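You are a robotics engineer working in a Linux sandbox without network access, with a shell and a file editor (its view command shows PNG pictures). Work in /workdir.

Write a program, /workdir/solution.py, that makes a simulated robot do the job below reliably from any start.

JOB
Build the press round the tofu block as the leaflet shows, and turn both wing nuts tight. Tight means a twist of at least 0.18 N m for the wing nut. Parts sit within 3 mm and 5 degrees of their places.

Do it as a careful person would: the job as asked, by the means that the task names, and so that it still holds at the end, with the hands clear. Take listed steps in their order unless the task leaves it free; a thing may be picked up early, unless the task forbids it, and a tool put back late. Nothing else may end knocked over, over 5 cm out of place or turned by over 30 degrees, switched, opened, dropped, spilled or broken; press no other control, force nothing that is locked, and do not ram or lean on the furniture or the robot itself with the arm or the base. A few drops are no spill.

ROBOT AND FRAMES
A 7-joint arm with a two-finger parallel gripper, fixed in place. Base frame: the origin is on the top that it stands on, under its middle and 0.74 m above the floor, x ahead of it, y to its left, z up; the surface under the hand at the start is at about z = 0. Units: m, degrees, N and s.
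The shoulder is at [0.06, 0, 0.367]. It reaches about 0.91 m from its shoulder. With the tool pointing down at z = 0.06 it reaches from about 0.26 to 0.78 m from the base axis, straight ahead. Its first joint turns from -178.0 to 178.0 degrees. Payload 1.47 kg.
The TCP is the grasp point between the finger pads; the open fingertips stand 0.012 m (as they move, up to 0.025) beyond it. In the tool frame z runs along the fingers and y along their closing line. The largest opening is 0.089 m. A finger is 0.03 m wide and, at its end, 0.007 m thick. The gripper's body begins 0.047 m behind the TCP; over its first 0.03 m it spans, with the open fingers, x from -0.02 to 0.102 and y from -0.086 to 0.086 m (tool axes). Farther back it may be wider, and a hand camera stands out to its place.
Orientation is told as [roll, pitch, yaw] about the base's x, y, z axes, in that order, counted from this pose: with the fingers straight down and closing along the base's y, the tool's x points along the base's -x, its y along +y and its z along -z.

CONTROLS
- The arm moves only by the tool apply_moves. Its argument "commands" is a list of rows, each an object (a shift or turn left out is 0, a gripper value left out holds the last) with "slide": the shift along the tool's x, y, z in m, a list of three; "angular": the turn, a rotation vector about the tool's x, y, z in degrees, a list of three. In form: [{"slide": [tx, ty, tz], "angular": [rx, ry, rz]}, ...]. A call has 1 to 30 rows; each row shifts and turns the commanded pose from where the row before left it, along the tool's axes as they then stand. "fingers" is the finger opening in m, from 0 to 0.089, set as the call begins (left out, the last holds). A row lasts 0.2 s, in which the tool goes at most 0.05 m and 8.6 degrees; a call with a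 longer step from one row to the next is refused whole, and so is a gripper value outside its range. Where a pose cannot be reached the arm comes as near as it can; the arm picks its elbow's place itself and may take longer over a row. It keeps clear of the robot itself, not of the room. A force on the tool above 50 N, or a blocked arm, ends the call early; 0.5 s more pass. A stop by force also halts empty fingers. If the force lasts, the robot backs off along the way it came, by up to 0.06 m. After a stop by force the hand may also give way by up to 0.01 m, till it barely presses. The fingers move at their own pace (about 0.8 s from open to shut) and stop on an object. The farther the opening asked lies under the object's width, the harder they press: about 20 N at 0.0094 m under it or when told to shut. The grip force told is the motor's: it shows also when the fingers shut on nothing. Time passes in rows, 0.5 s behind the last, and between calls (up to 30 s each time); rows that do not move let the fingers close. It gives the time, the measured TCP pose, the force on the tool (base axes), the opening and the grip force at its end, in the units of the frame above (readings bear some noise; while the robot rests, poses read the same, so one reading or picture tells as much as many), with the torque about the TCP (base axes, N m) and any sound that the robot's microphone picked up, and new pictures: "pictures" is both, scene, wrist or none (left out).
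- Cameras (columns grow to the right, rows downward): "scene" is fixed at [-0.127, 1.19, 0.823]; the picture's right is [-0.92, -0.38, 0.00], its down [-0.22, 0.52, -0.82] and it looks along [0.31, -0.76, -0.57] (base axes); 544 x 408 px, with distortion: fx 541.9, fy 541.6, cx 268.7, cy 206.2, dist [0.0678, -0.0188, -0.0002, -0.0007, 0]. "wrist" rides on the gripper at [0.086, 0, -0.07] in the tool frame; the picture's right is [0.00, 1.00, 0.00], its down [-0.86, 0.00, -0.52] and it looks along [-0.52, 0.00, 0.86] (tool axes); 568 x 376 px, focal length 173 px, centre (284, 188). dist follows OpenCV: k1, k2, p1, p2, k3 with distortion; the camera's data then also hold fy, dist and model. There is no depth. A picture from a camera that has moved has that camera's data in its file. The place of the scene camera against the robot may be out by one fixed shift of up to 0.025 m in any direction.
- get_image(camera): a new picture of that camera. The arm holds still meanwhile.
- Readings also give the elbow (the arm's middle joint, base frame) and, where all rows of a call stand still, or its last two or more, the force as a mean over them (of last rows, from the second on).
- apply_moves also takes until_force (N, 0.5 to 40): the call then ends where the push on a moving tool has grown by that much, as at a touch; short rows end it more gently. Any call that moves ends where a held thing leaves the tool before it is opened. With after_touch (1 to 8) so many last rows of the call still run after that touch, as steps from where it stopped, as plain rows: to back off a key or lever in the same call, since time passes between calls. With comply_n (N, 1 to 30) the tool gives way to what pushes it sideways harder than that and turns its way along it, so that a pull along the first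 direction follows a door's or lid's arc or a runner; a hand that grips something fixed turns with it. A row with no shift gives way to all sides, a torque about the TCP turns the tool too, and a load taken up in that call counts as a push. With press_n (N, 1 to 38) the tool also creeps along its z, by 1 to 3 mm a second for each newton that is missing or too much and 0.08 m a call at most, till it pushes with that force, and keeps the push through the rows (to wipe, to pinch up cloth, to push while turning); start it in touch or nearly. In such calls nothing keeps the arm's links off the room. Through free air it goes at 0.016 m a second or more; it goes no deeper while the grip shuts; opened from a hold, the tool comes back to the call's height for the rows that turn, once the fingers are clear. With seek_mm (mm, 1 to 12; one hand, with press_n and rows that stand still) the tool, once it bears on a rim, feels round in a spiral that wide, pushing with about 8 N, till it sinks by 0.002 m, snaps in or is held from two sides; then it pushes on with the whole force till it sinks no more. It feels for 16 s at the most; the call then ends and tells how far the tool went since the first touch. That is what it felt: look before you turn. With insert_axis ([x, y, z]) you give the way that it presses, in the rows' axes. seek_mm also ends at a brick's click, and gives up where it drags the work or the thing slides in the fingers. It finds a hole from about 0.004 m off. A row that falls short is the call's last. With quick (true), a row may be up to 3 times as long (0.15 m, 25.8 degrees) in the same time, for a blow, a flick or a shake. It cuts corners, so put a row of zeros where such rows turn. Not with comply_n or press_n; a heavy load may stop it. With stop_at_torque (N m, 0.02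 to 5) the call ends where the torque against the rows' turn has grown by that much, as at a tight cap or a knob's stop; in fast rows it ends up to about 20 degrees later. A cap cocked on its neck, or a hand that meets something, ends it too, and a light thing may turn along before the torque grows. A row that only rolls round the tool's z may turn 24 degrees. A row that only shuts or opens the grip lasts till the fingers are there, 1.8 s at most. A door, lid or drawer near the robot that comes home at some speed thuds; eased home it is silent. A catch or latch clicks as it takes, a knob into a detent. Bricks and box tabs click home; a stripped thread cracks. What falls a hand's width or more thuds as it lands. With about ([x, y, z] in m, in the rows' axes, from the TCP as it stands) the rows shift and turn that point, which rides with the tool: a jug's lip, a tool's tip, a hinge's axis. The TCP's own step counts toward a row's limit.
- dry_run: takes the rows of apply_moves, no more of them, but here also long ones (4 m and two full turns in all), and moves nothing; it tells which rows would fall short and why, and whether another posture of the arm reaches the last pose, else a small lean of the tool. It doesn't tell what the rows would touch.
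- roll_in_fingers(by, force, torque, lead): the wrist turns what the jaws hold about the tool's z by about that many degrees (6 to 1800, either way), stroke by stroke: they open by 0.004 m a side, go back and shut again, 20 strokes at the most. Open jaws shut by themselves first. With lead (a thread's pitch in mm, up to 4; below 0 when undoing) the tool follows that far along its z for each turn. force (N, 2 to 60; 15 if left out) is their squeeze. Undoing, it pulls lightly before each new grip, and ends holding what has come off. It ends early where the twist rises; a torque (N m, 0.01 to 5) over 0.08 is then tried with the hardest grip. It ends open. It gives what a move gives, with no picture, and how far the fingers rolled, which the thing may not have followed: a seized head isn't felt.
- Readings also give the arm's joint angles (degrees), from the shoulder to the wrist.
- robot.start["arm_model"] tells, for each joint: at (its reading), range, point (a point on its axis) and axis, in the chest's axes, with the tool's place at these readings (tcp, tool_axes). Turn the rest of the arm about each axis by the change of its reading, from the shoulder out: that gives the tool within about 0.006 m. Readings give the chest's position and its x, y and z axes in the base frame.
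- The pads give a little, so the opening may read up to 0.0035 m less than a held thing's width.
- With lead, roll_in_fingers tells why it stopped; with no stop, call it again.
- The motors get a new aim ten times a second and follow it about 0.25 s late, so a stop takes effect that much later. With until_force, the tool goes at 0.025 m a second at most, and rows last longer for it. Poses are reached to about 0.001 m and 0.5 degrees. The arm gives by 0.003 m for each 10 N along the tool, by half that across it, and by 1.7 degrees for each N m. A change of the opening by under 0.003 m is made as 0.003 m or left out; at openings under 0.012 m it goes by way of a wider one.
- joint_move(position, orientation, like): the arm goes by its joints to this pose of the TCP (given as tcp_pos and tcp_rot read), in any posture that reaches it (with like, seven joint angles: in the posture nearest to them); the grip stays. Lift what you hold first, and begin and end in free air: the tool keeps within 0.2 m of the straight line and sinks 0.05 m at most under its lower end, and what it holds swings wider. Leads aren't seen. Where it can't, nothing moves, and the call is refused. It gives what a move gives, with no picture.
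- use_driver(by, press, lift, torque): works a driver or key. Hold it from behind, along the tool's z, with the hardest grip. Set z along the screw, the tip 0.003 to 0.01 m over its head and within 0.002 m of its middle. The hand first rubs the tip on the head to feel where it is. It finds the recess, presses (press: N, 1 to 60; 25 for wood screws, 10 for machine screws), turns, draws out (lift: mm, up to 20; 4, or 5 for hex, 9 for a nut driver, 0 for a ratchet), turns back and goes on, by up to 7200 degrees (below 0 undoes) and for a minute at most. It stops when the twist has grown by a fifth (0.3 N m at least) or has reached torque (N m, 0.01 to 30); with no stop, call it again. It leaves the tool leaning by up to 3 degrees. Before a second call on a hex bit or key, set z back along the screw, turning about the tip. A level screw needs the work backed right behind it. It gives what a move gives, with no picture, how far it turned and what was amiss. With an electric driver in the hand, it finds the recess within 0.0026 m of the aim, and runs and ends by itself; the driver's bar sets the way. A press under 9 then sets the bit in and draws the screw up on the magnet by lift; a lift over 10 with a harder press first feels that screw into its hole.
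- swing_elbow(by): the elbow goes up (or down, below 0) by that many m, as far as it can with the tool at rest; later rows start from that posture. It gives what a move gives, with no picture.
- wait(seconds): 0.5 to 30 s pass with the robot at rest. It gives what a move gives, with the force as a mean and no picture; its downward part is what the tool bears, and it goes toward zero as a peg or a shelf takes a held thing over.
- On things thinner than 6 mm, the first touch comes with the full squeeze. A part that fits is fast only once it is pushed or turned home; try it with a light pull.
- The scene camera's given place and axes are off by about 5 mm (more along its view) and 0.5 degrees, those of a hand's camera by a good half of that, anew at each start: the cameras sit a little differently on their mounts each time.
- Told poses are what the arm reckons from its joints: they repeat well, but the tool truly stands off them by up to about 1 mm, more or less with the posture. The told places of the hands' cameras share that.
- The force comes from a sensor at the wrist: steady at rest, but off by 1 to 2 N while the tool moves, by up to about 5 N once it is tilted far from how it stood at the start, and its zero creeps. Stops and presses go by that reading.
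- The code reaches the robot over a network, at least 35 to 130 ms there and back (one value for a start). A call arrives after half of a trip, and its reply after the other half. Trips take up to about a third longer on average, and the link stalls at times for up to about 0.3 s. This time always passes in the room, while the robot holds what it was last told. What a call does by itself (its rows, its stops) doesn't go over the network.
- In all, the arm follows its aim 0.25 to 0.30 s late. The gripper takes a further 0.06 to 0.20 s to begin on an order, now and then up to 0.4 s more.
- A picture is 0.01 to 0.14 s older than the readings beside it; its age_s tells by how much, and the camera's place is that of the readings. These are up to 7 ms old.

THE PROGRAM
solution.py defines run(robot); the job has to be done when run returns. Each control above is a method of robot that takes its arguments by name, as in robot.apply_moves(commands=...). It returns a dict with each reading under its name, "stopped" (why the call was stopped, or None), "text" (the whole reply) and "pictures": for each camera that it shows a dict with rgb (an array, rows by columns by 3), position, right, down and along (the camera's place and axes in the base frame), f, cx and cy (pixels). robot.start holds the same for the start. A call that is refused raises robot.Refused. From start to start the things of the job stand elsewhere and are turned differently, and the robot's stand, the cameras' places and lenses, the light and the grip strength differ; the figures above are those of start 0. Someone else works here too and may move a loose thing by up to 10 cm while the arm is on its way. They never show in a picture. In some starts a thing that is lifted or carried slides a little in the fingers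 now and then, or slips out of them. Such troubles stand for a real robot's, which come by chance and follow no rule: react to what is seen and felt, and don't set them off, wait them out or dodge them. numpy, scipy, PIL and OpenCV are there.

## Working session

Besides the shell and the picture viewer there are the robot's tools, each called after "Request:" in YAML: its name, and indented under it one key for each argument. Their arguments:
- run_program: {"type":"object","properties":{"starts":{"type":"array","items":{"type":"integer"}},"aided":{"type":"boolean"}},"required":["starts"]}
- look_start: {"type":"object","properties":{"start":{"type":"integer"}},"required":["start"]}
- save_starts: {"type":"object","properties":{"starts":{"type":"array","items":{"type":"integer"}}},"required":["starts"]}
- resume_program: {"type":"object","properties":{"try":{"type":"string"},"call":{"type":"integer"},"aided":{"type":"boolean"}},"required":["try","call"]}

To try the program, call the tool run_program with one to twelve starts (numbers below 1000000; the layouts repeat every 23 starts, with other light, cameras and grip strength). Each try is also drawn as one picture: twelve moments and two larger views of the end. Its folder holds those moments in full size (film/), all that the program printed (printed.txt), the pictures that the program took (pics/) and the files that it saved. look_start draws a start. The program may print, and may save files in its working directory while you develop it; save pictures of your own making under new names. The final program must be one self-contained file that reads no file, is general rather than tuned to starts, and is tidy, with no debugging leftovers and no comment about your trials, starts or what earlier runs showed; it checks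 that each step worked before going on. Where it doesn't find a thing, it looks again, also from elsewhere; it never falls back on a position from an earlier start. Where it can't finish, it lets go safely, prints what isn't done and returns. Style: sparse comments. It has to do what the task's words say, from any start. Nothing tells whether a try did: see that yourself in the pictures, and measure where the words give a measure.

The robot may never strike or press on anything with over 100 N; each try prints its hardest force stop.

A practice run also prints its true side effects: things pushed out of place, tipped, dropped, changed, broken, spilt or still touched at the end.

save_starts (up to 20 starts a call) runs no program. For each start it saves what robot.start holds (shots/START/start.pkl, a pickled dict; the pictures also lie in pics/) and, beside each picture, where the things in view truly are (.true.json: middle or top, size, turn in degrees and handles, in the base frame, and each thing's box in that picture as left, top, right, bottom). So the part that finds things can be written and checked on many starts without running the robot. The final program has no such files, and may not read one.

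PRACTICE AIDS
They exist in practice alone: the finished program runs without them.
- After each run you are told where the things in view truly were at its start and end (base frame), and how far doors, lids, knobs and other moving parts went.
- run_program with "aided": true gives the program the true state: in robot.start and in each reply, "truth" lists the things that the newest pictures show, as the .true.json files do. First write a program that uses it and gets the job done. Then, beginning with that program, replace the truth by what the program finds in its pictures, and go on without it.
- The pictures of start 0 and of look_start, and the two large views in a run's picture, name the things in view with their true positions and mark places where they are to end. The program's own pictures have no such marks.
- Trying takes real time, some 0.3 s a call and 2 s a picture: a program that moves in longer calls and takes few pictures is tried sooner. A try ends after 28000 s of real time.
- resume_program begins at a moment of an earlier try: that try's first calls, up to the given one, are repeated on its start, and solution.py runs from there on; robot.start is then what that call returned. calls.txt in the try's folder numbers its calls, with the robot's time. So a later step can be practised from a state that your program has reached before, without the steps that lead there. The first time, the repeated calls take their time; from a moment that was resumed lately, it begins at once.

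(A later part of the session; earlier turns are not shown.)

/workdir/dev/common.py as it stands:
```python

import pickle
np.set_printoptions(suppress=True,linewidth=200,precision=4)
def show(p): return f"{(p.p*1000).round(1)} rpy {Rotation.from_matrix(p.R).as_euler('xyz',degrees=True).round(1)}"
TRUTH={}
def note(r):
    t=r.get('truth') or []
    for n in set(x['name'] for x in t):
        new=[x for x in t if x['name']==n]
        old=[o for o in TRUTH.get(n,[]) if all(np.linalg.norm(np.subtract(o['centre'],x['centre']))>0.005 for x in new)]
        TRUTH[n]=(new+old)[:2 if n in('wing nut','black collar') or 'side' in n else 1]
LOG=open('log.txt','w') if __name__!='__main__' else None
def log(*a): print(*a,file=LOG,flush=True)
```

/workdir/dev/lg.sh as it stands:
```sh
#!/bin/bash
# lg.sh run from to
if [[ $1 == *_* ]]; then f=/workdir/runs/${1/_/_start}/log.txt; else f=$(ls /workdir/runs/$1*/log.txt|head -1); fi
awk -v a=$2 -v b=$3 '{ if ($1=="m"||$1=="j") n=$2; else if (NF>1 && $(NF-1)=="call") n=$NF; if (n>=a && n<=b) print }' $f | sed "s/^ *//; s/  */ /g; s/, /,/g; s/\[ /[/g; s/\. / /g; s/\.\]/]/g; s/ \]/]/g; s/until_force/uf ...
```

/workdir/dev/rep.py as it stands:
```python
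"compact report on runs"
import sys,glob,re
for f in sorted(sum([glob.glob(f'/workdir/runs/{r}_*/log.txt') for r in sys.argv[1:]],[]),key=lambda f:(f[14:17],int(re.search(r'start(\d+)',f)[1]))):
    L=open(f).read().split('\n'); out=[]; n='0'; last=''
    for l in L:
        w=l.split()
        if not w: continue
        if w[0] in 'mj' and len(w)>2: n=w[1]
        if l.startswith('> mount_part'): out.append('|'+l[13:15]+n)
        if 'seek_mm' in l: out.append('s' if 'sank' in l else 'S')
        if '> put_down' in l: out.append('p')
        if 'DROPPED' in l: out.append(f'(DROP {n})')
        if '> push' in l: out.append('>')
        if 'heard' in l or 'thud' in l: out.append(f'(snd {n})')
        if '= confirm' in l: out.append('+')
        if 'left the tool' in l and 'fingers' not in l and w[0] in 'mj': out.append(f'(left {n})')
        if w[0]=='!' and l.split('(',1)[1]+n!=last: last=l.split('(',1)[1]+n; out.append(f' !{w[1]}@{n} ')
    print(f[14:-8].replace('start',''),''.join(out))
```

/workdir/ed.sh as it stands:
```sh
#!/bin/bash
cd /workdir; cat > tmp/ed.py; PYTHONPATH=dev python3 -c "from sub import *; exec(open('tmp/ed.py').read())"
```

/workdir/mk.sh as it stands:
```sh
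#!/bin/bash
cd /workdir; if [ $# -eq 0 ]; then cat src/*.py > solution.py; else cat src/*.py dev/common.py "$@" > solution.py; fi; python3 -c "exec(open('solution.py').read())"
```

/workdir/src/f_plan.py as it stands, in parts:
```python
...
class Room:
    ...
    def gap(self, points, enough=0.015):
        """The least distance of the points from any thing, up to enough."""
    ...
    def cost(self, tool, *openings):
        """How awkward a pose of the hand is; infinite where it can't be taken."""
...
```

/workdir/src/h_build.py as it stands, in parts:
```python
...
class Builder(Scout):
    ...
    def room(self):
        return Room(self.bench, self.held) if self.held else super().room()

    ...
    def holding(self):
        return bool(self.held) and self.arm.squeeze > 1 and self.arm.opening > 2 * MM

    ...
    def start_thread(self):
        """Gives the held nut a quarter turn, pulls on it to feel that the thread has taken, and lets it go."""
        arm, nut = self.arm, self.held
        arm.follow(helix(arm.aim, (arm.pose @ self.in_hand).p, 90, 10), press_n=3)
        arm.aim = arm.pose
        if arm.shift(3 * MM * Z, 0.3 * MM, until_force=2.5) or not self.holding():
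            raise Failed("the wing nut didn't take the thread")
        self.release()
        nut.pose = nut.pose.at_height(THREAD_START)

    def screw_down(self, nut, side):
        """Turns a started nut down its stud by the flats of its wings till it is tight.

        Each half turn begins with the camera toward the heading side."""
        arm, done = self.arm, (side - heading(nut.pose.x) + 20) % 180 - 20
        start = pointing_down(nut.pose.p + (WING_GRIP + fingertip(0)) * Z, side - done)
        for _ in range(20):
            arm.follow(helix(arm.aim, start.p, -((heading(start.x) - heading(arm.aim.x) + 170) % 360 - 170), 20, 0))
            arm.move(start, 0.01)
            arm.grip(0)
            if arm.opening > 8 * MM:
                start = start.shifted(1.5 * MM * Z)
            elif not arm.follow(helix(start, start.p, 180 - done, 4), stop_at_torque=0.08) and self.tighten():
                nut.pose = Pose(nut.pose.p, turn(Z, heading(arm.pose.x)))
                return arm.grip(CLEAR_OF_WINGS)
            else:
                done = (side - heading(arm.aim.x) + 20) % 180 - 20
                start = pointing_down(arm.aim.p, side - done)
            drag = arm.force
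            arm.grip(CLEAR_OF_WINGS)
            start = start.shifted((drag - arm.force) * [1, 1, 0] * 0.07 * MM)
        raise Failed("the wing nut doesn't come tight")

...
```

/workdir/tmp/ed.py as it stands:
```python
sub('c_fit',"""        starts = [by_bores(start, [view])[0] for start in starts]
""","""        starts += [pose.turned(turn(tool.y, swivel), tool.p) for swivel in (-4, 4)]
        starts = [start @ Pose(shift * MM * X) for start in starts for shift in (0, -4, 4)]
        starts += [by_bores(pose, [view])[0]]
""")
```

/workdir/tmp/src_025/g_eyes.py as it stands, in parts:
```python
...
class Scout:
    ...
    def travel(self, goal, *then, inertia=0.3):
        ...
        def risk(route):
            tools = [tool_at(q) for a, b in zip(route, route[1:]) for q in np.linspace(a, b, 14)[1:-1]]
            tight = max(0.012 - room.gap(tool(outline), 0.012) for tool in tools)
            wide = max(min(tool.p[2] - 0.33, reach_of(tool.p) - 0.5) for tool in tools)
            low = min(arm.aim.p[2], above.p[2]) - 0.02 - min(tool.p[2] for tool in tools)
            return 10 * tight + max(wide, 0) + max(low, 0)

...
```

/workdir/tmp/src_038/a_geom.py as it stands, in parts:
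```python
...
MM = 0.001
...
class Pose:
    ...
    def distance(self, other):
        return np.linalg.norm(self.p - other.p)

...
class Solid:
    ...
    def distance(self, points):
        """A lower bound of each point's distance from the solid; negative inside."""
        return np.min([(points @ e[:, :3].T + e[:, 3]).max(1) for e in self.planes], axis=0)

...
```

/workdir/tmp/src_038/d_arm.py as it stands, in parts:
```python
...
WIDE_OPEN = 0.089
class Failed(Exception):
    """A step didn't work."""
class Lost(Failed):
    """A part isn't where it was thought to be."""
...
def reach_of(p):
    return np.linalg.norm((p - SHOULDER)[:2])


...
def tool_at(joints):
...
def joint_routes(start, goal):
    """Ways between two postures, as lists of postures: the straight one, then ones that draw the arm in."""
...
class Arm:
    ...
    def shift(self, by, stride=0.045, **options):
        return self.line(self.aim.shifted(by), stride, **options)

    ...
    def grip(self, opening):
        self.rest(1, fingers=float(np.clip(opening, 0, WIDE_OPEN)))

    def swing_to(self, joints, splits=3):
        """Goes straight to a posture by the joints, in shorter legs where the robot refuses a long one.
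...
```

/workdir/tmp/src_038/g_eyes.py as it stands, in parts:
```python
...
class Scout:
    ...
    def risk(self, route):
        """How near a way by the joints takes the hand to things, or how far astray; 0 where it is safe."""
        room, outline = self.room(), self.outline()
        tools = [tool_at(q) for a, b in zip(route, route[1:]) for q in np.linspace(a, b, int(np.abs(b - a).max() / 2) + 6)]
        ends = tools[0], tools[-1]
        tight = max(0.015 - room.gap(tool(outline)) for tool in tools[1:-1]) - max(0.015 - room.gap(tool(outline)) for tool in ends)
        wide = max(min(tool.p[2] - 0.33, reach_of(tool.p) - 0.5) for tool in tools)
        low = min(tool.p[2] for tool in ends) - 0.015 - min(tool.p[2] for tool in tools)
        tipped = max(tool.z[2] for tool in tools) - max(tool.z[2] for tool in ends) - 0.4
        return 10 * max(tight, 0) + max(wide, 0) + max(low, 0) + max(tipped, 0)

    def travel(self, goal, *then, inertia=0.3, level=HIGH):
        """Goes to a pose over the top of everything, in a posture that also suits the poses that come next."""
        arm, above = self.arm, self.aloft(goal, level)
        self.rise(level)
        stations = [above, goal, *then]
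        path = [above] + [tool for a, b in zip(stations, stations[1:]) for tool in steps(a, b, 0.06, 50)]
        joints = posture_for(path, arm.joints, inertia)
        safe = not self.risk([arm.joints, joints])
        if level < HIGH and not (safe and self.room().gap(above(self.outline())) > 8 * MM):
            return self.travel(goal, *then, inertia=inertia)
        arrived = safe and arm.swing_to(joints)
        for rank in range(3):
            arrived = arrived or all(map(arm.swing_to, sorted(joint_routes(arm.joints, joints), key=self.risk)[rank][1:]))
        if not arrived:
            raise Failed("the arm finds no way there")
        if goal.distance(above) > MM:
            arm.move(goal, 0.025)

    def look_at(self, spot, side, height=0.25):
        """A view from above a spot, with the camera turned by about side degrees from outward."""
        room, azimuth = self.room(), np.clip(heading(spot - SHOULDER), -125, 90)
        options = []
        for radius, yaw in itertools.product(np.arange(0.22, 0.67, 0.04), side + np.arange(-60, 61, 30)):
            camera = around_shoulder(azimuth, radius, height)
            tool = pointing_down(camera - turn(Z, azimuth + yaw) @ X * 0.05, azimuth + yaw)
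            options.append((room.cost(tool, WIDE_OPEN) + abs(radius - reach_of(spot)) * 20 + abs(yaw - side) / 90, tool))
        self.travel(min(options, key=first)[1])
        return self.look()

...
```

```bash
cd /workdir; ./ed.sh <<'E'
sub('h_build',"""        if arm.shift(3 * MM * Z, 0.3 * MM, until_force=2.5) or not self.holding():
""","""        if any(arm.shift(3 * MM * Z, 0.3 * MM, until_force=2.5) for _ in ("unload", "pull")) or not self.holding():
""")
sub('h_build',"""            arm.grip(0)
            if arm.opening > 8 * MM:
""","""            arm.grip(0)
            if arm.opening < MM:
                raise Lost("the wing nut isn't on its stud")
            if arm.opening > 8 * MM:
""")
cut('g_eyes',"        tools = [tool_at(q) for a, b in zip(route","        wide = max(","""        tools = [tool_at(q) for a, b in zip(route, route[1:])
                 for q in np.linspace(a, b, int(np.abs(b - a).max() / 2) + 6)]
        ends, gaps = (tools[0], tools[-1]), [room.gap(tool(outline)) for tool in tools]
        tight = min(gaps[0], gaps[-1]) - min(gaps)
""")
sub('g_eyes',"return 10 * max(tight, 0) +","return 10 * tight +")
cut('g_eyes',"        arrived = safe and arm.swing_to(joints)","        if goal.distance(above) > MM","""        detours = (sorted(joint_routes(arm.joints, joints), key=self.risk)[rank][1:] for rank in range(3))
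        if not (safe and arm.swing_to(joints) or any(all(map(arm.swing_to, detour)) for detour in detours)):
            raise Failed("the arm finds no way there")
""")
sub('g_eyes',"""            options.append((room.cost(tool, WIDE_OPEN) + abs(radius - reach_of(spot)) * 20 + abs(yaw - side) / 90, tool))
""","""            astray = abs(radius - reach_of(spot)) * 20 + abs(yaw - side) / 90
            options.append((room.cost(tool, WIDE_OPEN) + astray, tool))
""")
E
cp -r src tmp/src_052; ./mk.sh dev/trace.py
```

```text
(no output)
```

Request:
run_program:
  starts: [3,5,6,9,10,14]
  aided: true

```text
start 3: the program ran to its end; ended at 1527 s after 715 calls; force stops 0; side effects: none; picture: runs/052_start3/film.png
truly, at the start (base frame, m): tofu press base middle [0.294, 0.321, 0.07], turned -93.0 degrees; tofu block middle [0.241, 0.132, 0.028], turned -156.0 degrees; long mould side middle [0.192, 0.624, 0.041], turned -92.0 degrees; short mould side middle [0.342, 0.62, 0.037], turned -92.0 degrees; black collar middle [0.342, 0.113, 0.016], turned -54.0 degrees; long mould side middle [0.267, 0.622, 0.041], turned -92.0 degrees; short mould side middle [0.417, 0.617, 0.037], turned -92.0 degrees; black collar middle [0.291, -0.034, 0.016], turned -22.0 degrees; press lid middle [0.223, -0.02, 0.03], turned -92.0 degrees; press bar middle [0.484, -0.022, 0.016], turned 105.0 degrees; wing nut middle [0.38, -0.045, 0.019], turned -45.0 degrees; wing nut middle [0.342, -0.16, 0.009], turned -170.0 degrees
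truly, at the end (base frame, m): tofu press base middle [0.293, 0.321, 0.07], turned -92.0 degrees; long mould side middle [0.256, 0.323, 0.051], turned -93.0 degrees; short mould side middle [0.295, 0.373, 0.055], turned 177.0 degrees; black collar middle [0.297, 0.419, 0.126], turned -42.0 degrees; long mould side middle [0.328, 0.319, 0.051], turned -93.0 degrees; short mould side middle [0.29, 0.269, 0.055], turned 177.0 degrees; black collar middle [0.289, 0.224, 0.126], turned -70.0 degrees; press lid middle [0.293, 0.321, 0.084], turned -92.0 degrees; press bar middle [0.293, 0.321, 0.112], turned -93.0 degrees; wing nut middle [0.297, 0.419, 0.143], turned -100.0 degrees; wing nut middle [0.309, -0.122, 0.021], turned 23.0 degrees; teal board middle [0.313, 0.02, 0.005], turned -90.0 degrees
Trying again: the wing nut isn't in the fingers.
Stopped: the wing nut couldn't be fitted. Not done: wing nut.
cpu 339 pics 145 clock 1527.2

start 5: the program ran to its end; ended at 1094 s after 541 calls; force stops 0; side effects: none; picture: runs/052_start5/film.png
truly, at the start (base frame, m): tofu press base middle [0.286, -0.319, 0.07], turned 178.0 degrees; tofu block middle [-0.014, -0.252, 0.028], turned -8.0 degrees; long mould side middle [0.57, -0.198, 0.041], turned -180.0 degrees; short mould side middle [0.57, -0.348, 0.037], turned -180.0 degrees; black collar middle [0.066, -0.277, 0.016], turned -152.0 degrees; long mould side middle [0.57, -0.273, 0.041], turned -180.0 degrees; short mould side middle [0.57, -0.423, 0.037], turned -180.0 degrees; black collar middle [-0.156, -0.313, 0.016], turned -9.0 degrees; press lid middle [-0.18, -0.239, 0.03], turned 26.0 degrees; press bar middle [0.019, -0.391, 0.018], turned 166.0 degrees; wing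 nut middle [-0.088, -0.489, 0.011], turned 179.0 degrees; wing nut middle [-0.199, -0.351, 0.009], turned 3.0 degrees; tofu press leaflet middle [0.288, -0.586, 0.133], turned -180.0 degrees; green board middle [0.59, -0.313, 0.011], turned -180.0 degrees
truly, at the end (base frame, m): tofu press base middle [0.286, -0.319, 0.07], turned 178.0 degrees; long mould side middle [0.287, -0.283, 0.051], turned 178.0 degrees; short mould side middle [0.338, -0.321, 0.055], turned -92.0 degrees; black collar middle [0.385, -0.323, 0.126], turned 156.0 degrees; long mould side middle [0.285, -0.355, 0.051], turned 178.0 degrees; short mould side middle [0.234, -0.318, 0.055], turned -92.0 degrees; black collar middle [0.188, -0.316, 0.126], turned 140.0 degrees; press lid middle [0.285, -0.318, 0.084], turned -2.0 degrees; press bar middle [0.287, -0.32, 0.112], turned 178.0 degrees; wing nut middle [0.384, -0.323, 0.143], turned 171.0 degrees; wing nut middle [0.188, -0.315, 0.143], turned -22.0 degrees; teal board middle [-0.03, -0.313, 0.005], turned -180.0 degrees; tofu press leaflet middle [0.288, -0.586, 0.133], turned -180.0 degrees; green board middle [0.59, -0.313, 0.011], turned -180.0 degrees
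The press is built and both wing nuts are tight.
cpu 174 pics 92 clock 1094.2

start 6: the program ran to its end; ended at 1202 s after 600 calls; force stops 0; side effects: none; picture: runs/052_start6/film.png
truly, at the start (base frame, m): tofu press base middle [0.306, 0.286, 0.07], turned -18.0 degrees; tofu block middle [0.226, 0.061, 0.028], turned -104.0 degrees; long mould side middle [0.191, 0.585, 0.041], turned -92.0 degrees; short mould side middle [0.341, 0.581, 0.037], turned -92.0 degrees; black collar middle [0.372, 0.064, 0.016], turned 171.0 degrees; long mould side middle [0.266, 0.583, 0.041], turned -92.0 degrees; short mould side middle [0.416, 0.579, 0.037], turned -92.0 degrees; black collar middle [0.283, -0.074, 0.016], turned -88.0 degrees; press lid middle [0.218, -0.1, 0.03], turned -90.0 degrees; press bar middle [0.413, -0.03, 0.018], turned -90.0 degrees; wing nut middle [0.365, -0.037, 0.019], turned -132.0 degrees; wing nut middle [0.331, -0.185, 0.019], turned -141.0 degrees; green board middle [0.306, 0.602, 0.011], turned -92.0 degrees
truly, at the end (base frame, m): tofu press base middle [0.306, 0.285, 0.07], turned -18.0 degrees; long mould side middle [0.295, 0.251, 0.051], turned 162.0 degrees; short mould side middle [0.355, 0.27, 0.055], turned 72.0 degrees; black collar middle [0.399, 0.255, 0.126], turned -11.0 degrees; long mould side middle [0.317, 0.32, 0.051], turned 162.0 degrees; short mould side middle [0.257, 0.302, 0.055], turned 72.0 degrees; black collar middle [0.213, 0.316, 0.126], turned -40.0 degrees; press lid middle [0.306, 0.286, 0.084], turned 162.0 degrees; press bar middle [0.306, 0.286, 0.112], turned 162.0 degrees; wing nut middle [0.399, 0.256, 0.143], turned 66.0 degrees; wing nut middle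 [0.212, 0.315, 0.143], turned 80.0 degrees; green board middle [0.306, 0.602, 0.011], turned -92.0 degrees; tofu press leaflet middle [0.601, 0.302, 0.133], turned -89.0 degrees; teal board middle [0.313, -0.03, 0.005], turned -90.0 degrees
Trying again: the fingers didn't get down to the lid.
The press is built and both wing nuts are tight.
cpu 187 pics 109 clock 1201.4

start 9: the program ran to its end; ended at 1284 s after 649 calls; force stops 0; side effects: none; picture: runs/052_start9/film.png
truly, at the start (base frame, m): tofu press base middle [0.283, 0.301, 0.07], turned -106.0 degrees; tofu block middle [0.227, 0.089, 0.028], turned 175.0 degrees; long mould side middle [0.199, 0.601, 0.041], turned -90.0 degrees; short mould side middle [0.349, 0.601, 0.037], turned -90.0 degrees; black collar middle [0.367, 0.104, 0.016], turned 176.0 degrees; long mould side middle [0.274, 0.601, 0.041], turned -90.0 degrees; short mould side middle [0.424, 0.601, 0.037], turned -90.0 degrees; black collar middle [0.268, -0.064, 0.016], turned 9.0 degrees; press lid middle [0.21, -0.121, 0.03], turned -87.0 degrees; press bar middle [0.435, -0.058, 0.018], turned 132.0 degrees; wing nut middle [0.314, -0.087, 0.021], turned -87.0 degrees; wing nut middle [0.411, -0.201, 0.019], turned 103.0 degrees; tofu press leaflet middle [0.595, 0.31, 0.133], turned -92.0 degrees
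truly, at the end (base frame, m): tofu press base middle [0.284, 0.301, 0.07], turned -107.0 degrees; long mould side middle [0.249, 0.312, 0.051], turned -106.0 degrees; short mould side middle [0.298, 0.351, 0.055], turned 164.0 degrees; black collar middle [0.312, 0.396, 0.126], turned -174.0 degrees; long mould side middle [0.318, 0.291, 0.051], turned -106.0 degrees; short mould side middle [0.27, 0.252, 0.055], turned -17.0 degrees; black collar middle [0.257, 0.207, 0.126], turned -48.0 degrees; press lid middle [0.285, 0.302, 0.084], turned -106.0 degrees; press bar middle [0.284, 0.302, 0.112], turned -107.0 degrees; wing nut middle [0.312, 0.395, 0.143], turned -86.0 degrees; wing nut middle [0.256, 0.207, 0.143], turned 157.0 degrees; teal board middle [0.302, -0.047, 0.005], turned -87.0 degrees; tofu press leaflet middle [0.595, 0.31, 0.133], turned -92.0 degrees
Trying again: the long side isn't in the fingers.
Trying again: the collar isn't where it was.
Trying again: the wing nut didn't take the thread.
Trying again: the wing nut didn't take the thread.
The press is built and both wing nuts are tight.
cpu 236 pics 106 clock 1284.3

start 10: the program ran to its end; ended at 1938 s after 749 calls; force stops 2, the hardest at 160 N; side effects: none; picture: runs/052_start10/film.png
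truly, at the start (base frame, m): tofu press base middle [0.337, 0.166, 0.07], turned -172.0 degrees; tofu block middle [0.236, -0.048, 0.028], turned 123.0 degrees; long mould side middle [0.198, 0.52, 0.041], turned -90.0 degrees; short mould side middle [0.348, 0.52, 0.037], turned -90.0 degrees; black collar middle [0.319, 0.02, 0.016], turned 110.0 degrees; long mould side middle [0.273, 0.52, 0.041], turned -90.0 degrees; short mould side middle [0.423, 0.52, 0.037], turned -90.0 degrees; black collar middle [0.492, -0.077, 0.006], turned -91.0 degrees; press lid middle [0.215, -0.252, 0.03], turned -16.0 degrees; press bar middle [0.384, -0.172, 0.018], turned 78.0 degrees; wing nut middle [0.27, -0.183, 0.019], turned -150.0 degrees; wing nut middle [0.453, -0.198, 0.019], turned 6.0 degrees; green board middle [0.313, 0.54, 0.011], turned -90.0 degrees; tofu press leaflet middle [0.596, 0.216, 0.133], turned -92.0 degrees
truly, at the end (base frame, m): tofu press base middle [0.338, 0.165, 0.07], turned -172.0 degrees; long mould side middle [0.343, 0.13, 0.051], turned -172.0 degrees; short mould side middle [0.39, 0.173, 0.055], turned -82.0 degrees; black collar middle [0.242, 0.152, 0.126], turned 105.0 degrees; long mould side middle [0.333, 0.201, 0.051], turned -172.0 degrees; short mould side middle [0.287, 0.158, 0.055], turned 98.0 degrees; black collar middle [0.435, 0.179, 0.126], turned -35.0 degrees; press lid middle [0.339, 0.167, 0.084], turned 8.0 degrees; press bar middle [0.339, 0.165, 0.112], turned -172.0 degrees; wing nut middle [0.343, -0.249, 0.019], turned 139.0 degrees; wing nut middle [0.435, 0.179, 0.143], turned -105.0 degrees; tofu press leaflet middle [0.596, 0.216, 0.133], turned -92.0 degrees; teal board middle [0.299, -0.125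, 0.005], turned -94.0 degrees
Trying again: the arm stopped on its way (the held thing left the tool; the commanded pose is now the measured one).
solution.py:1972: UserWarning: Gimbal lock detected. Setting third angle to zero since it is not possible to uniquely determine all angles.
  if not short: log(ind+'>',name,*[_fmt(x) for x in a],f'call {_LAST["n"]}')
Trying again: the bar doesn't sit right.
Trying again: the arm stopped on its way (the held thing left the tool; the commanded pose is now the measured one).
Trying again: the wing nut can't be gripped where it lies.
Trying again: the arm stopped on its way (the held thing left the tool; the commanded pose is now the measured one).
Trying again: the wing nut isn't on its stud.
Trying again: the wing nut can't be gripped where it lies.
Trying again: the wing nut can't be gripped where it lies.
Trying again: the wing nut can't be gripped where it lies.
Trying again: the wing nut can't be gripped where it lies.
Trying again: the wing nut isn't where it was.
Trying again: the wing nut can't be gripped where it lies.
Trying again: the wing nut can't be gripped where it lies.
Trying again: the wing nut can't be gripped where it lies.
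Trying again: the wing nut can't be gripped where it lies.
Trying again: the wing nut can't be gripped where it lies.
Trying again: the wing nut can't be gripped where it lies.
Trying again: the wing nut can't be gripped where it lies.
Trying again: the wing nut can't be gripped where it lies.
Trying again: the arm stopped on its way (the force on the tool passed its limit at 160 N (the readings are from after the stop); the commanded pose is now the measured one).
Trying again: the arm stopped on its way (None).
Trying again: the arm stopped on its way (the force on the tool passed its limit at 94 N (the readings are from after the stop); the commanded pose is now the measured one).
Trying again: the wing nut can't be gripped where it lies.
Trying again: the wing nut can't be gripped where it lies.
Stopped: the wing nut couldn't be fitted. Not done: wing nut.
cpu 783 pics 173 clock 1938.0

start 14: the program ran to its end; ended at 1306 s after 636 calls; force stops 0; side effects: none; picture: runs/052_start14/film.png
truly, at the start (base frame, m): tofu press base middle [0.408, -0.011, 0.07], turned -130.0 degrees; tofu block middle [0.175, -0.169, 0.028], turned 152.0 degrees; long mould side middle [0.559, 0.292, 0.041], turned -136.0 degrees; short mould side middle [0.664, 0.184, 0.037], turned -136.0 degrees; black collar middle [0.311, -0.136, 0.016], turned 56.0 degrees; long mould side middle [0.611, 0.238, 0.041], turned -136.0 degrees; short mould side middle [0.716, 0.131, 0.037], turned -136.0 degrees; black collar middle [0.136, -0.241, 0.016], turned 83.0 degrees; press lid middle [0.023, -0.291, 0.03], turned -133.0 degrees; press bar middle [0.274, -0.388, 0.018], turned 131.0 degrees; wing nut middle [0.137, -0.427, 0.009], turned -97.0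 degrees; wing nut middle [0.077, -0.342, 0.019], turned 34.0 degrees; tofu press leaflet middle [0.614, -0.218, 0.133], turned -135.0 degrees; teal board middle [0.2, -0.243, 0.005], turned -135.0 degrees
truly, at the end (base frame, m): tofu press base middle [0.404, -0.01, 0.07], turned -128.0 degrees; long mould side middle [0.375, 0.012, 0.051], turned -128.0 degrees; short mould side middle [0.436, 0.031, 0.055], turned -38.0 degrees; black collar middle [0.464, 0.066, 0.126], turned 167.0 degrees; long mould side middle [0.432, -0.032, 0.051], turned -128.0 degrees; short mould side middle [0.371, -0.051, 0.055], turned -38.0 degrees; black collar middle [0.344, -0.087, 0.126], turned -46.0 degrees; press lid middle [0.404, -0.011, 0.084], turned 52.0 degrees; press bar middle [0.404, -0.011, 0.112], turned -128.0 degrees; wing nut middle [0.343, -0.088, 0.143], turned -16.0 degrees; wing nut middle [0.464, 0.067, 0.143], turned -120.0 degrees; teal board middle [0.2, -0.243, 0.005], turned -135.0 degrees; tofu press leaflet middle [0.614, -0.218, 0.133], turned -135.0 degrees
Trying again: the lid doesn't sit right.
Trying again: the wing nut isn't in the fingers.
The press is built and both wing nuts are tight.
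cpu 200 pics 114 clock 1306.0
```

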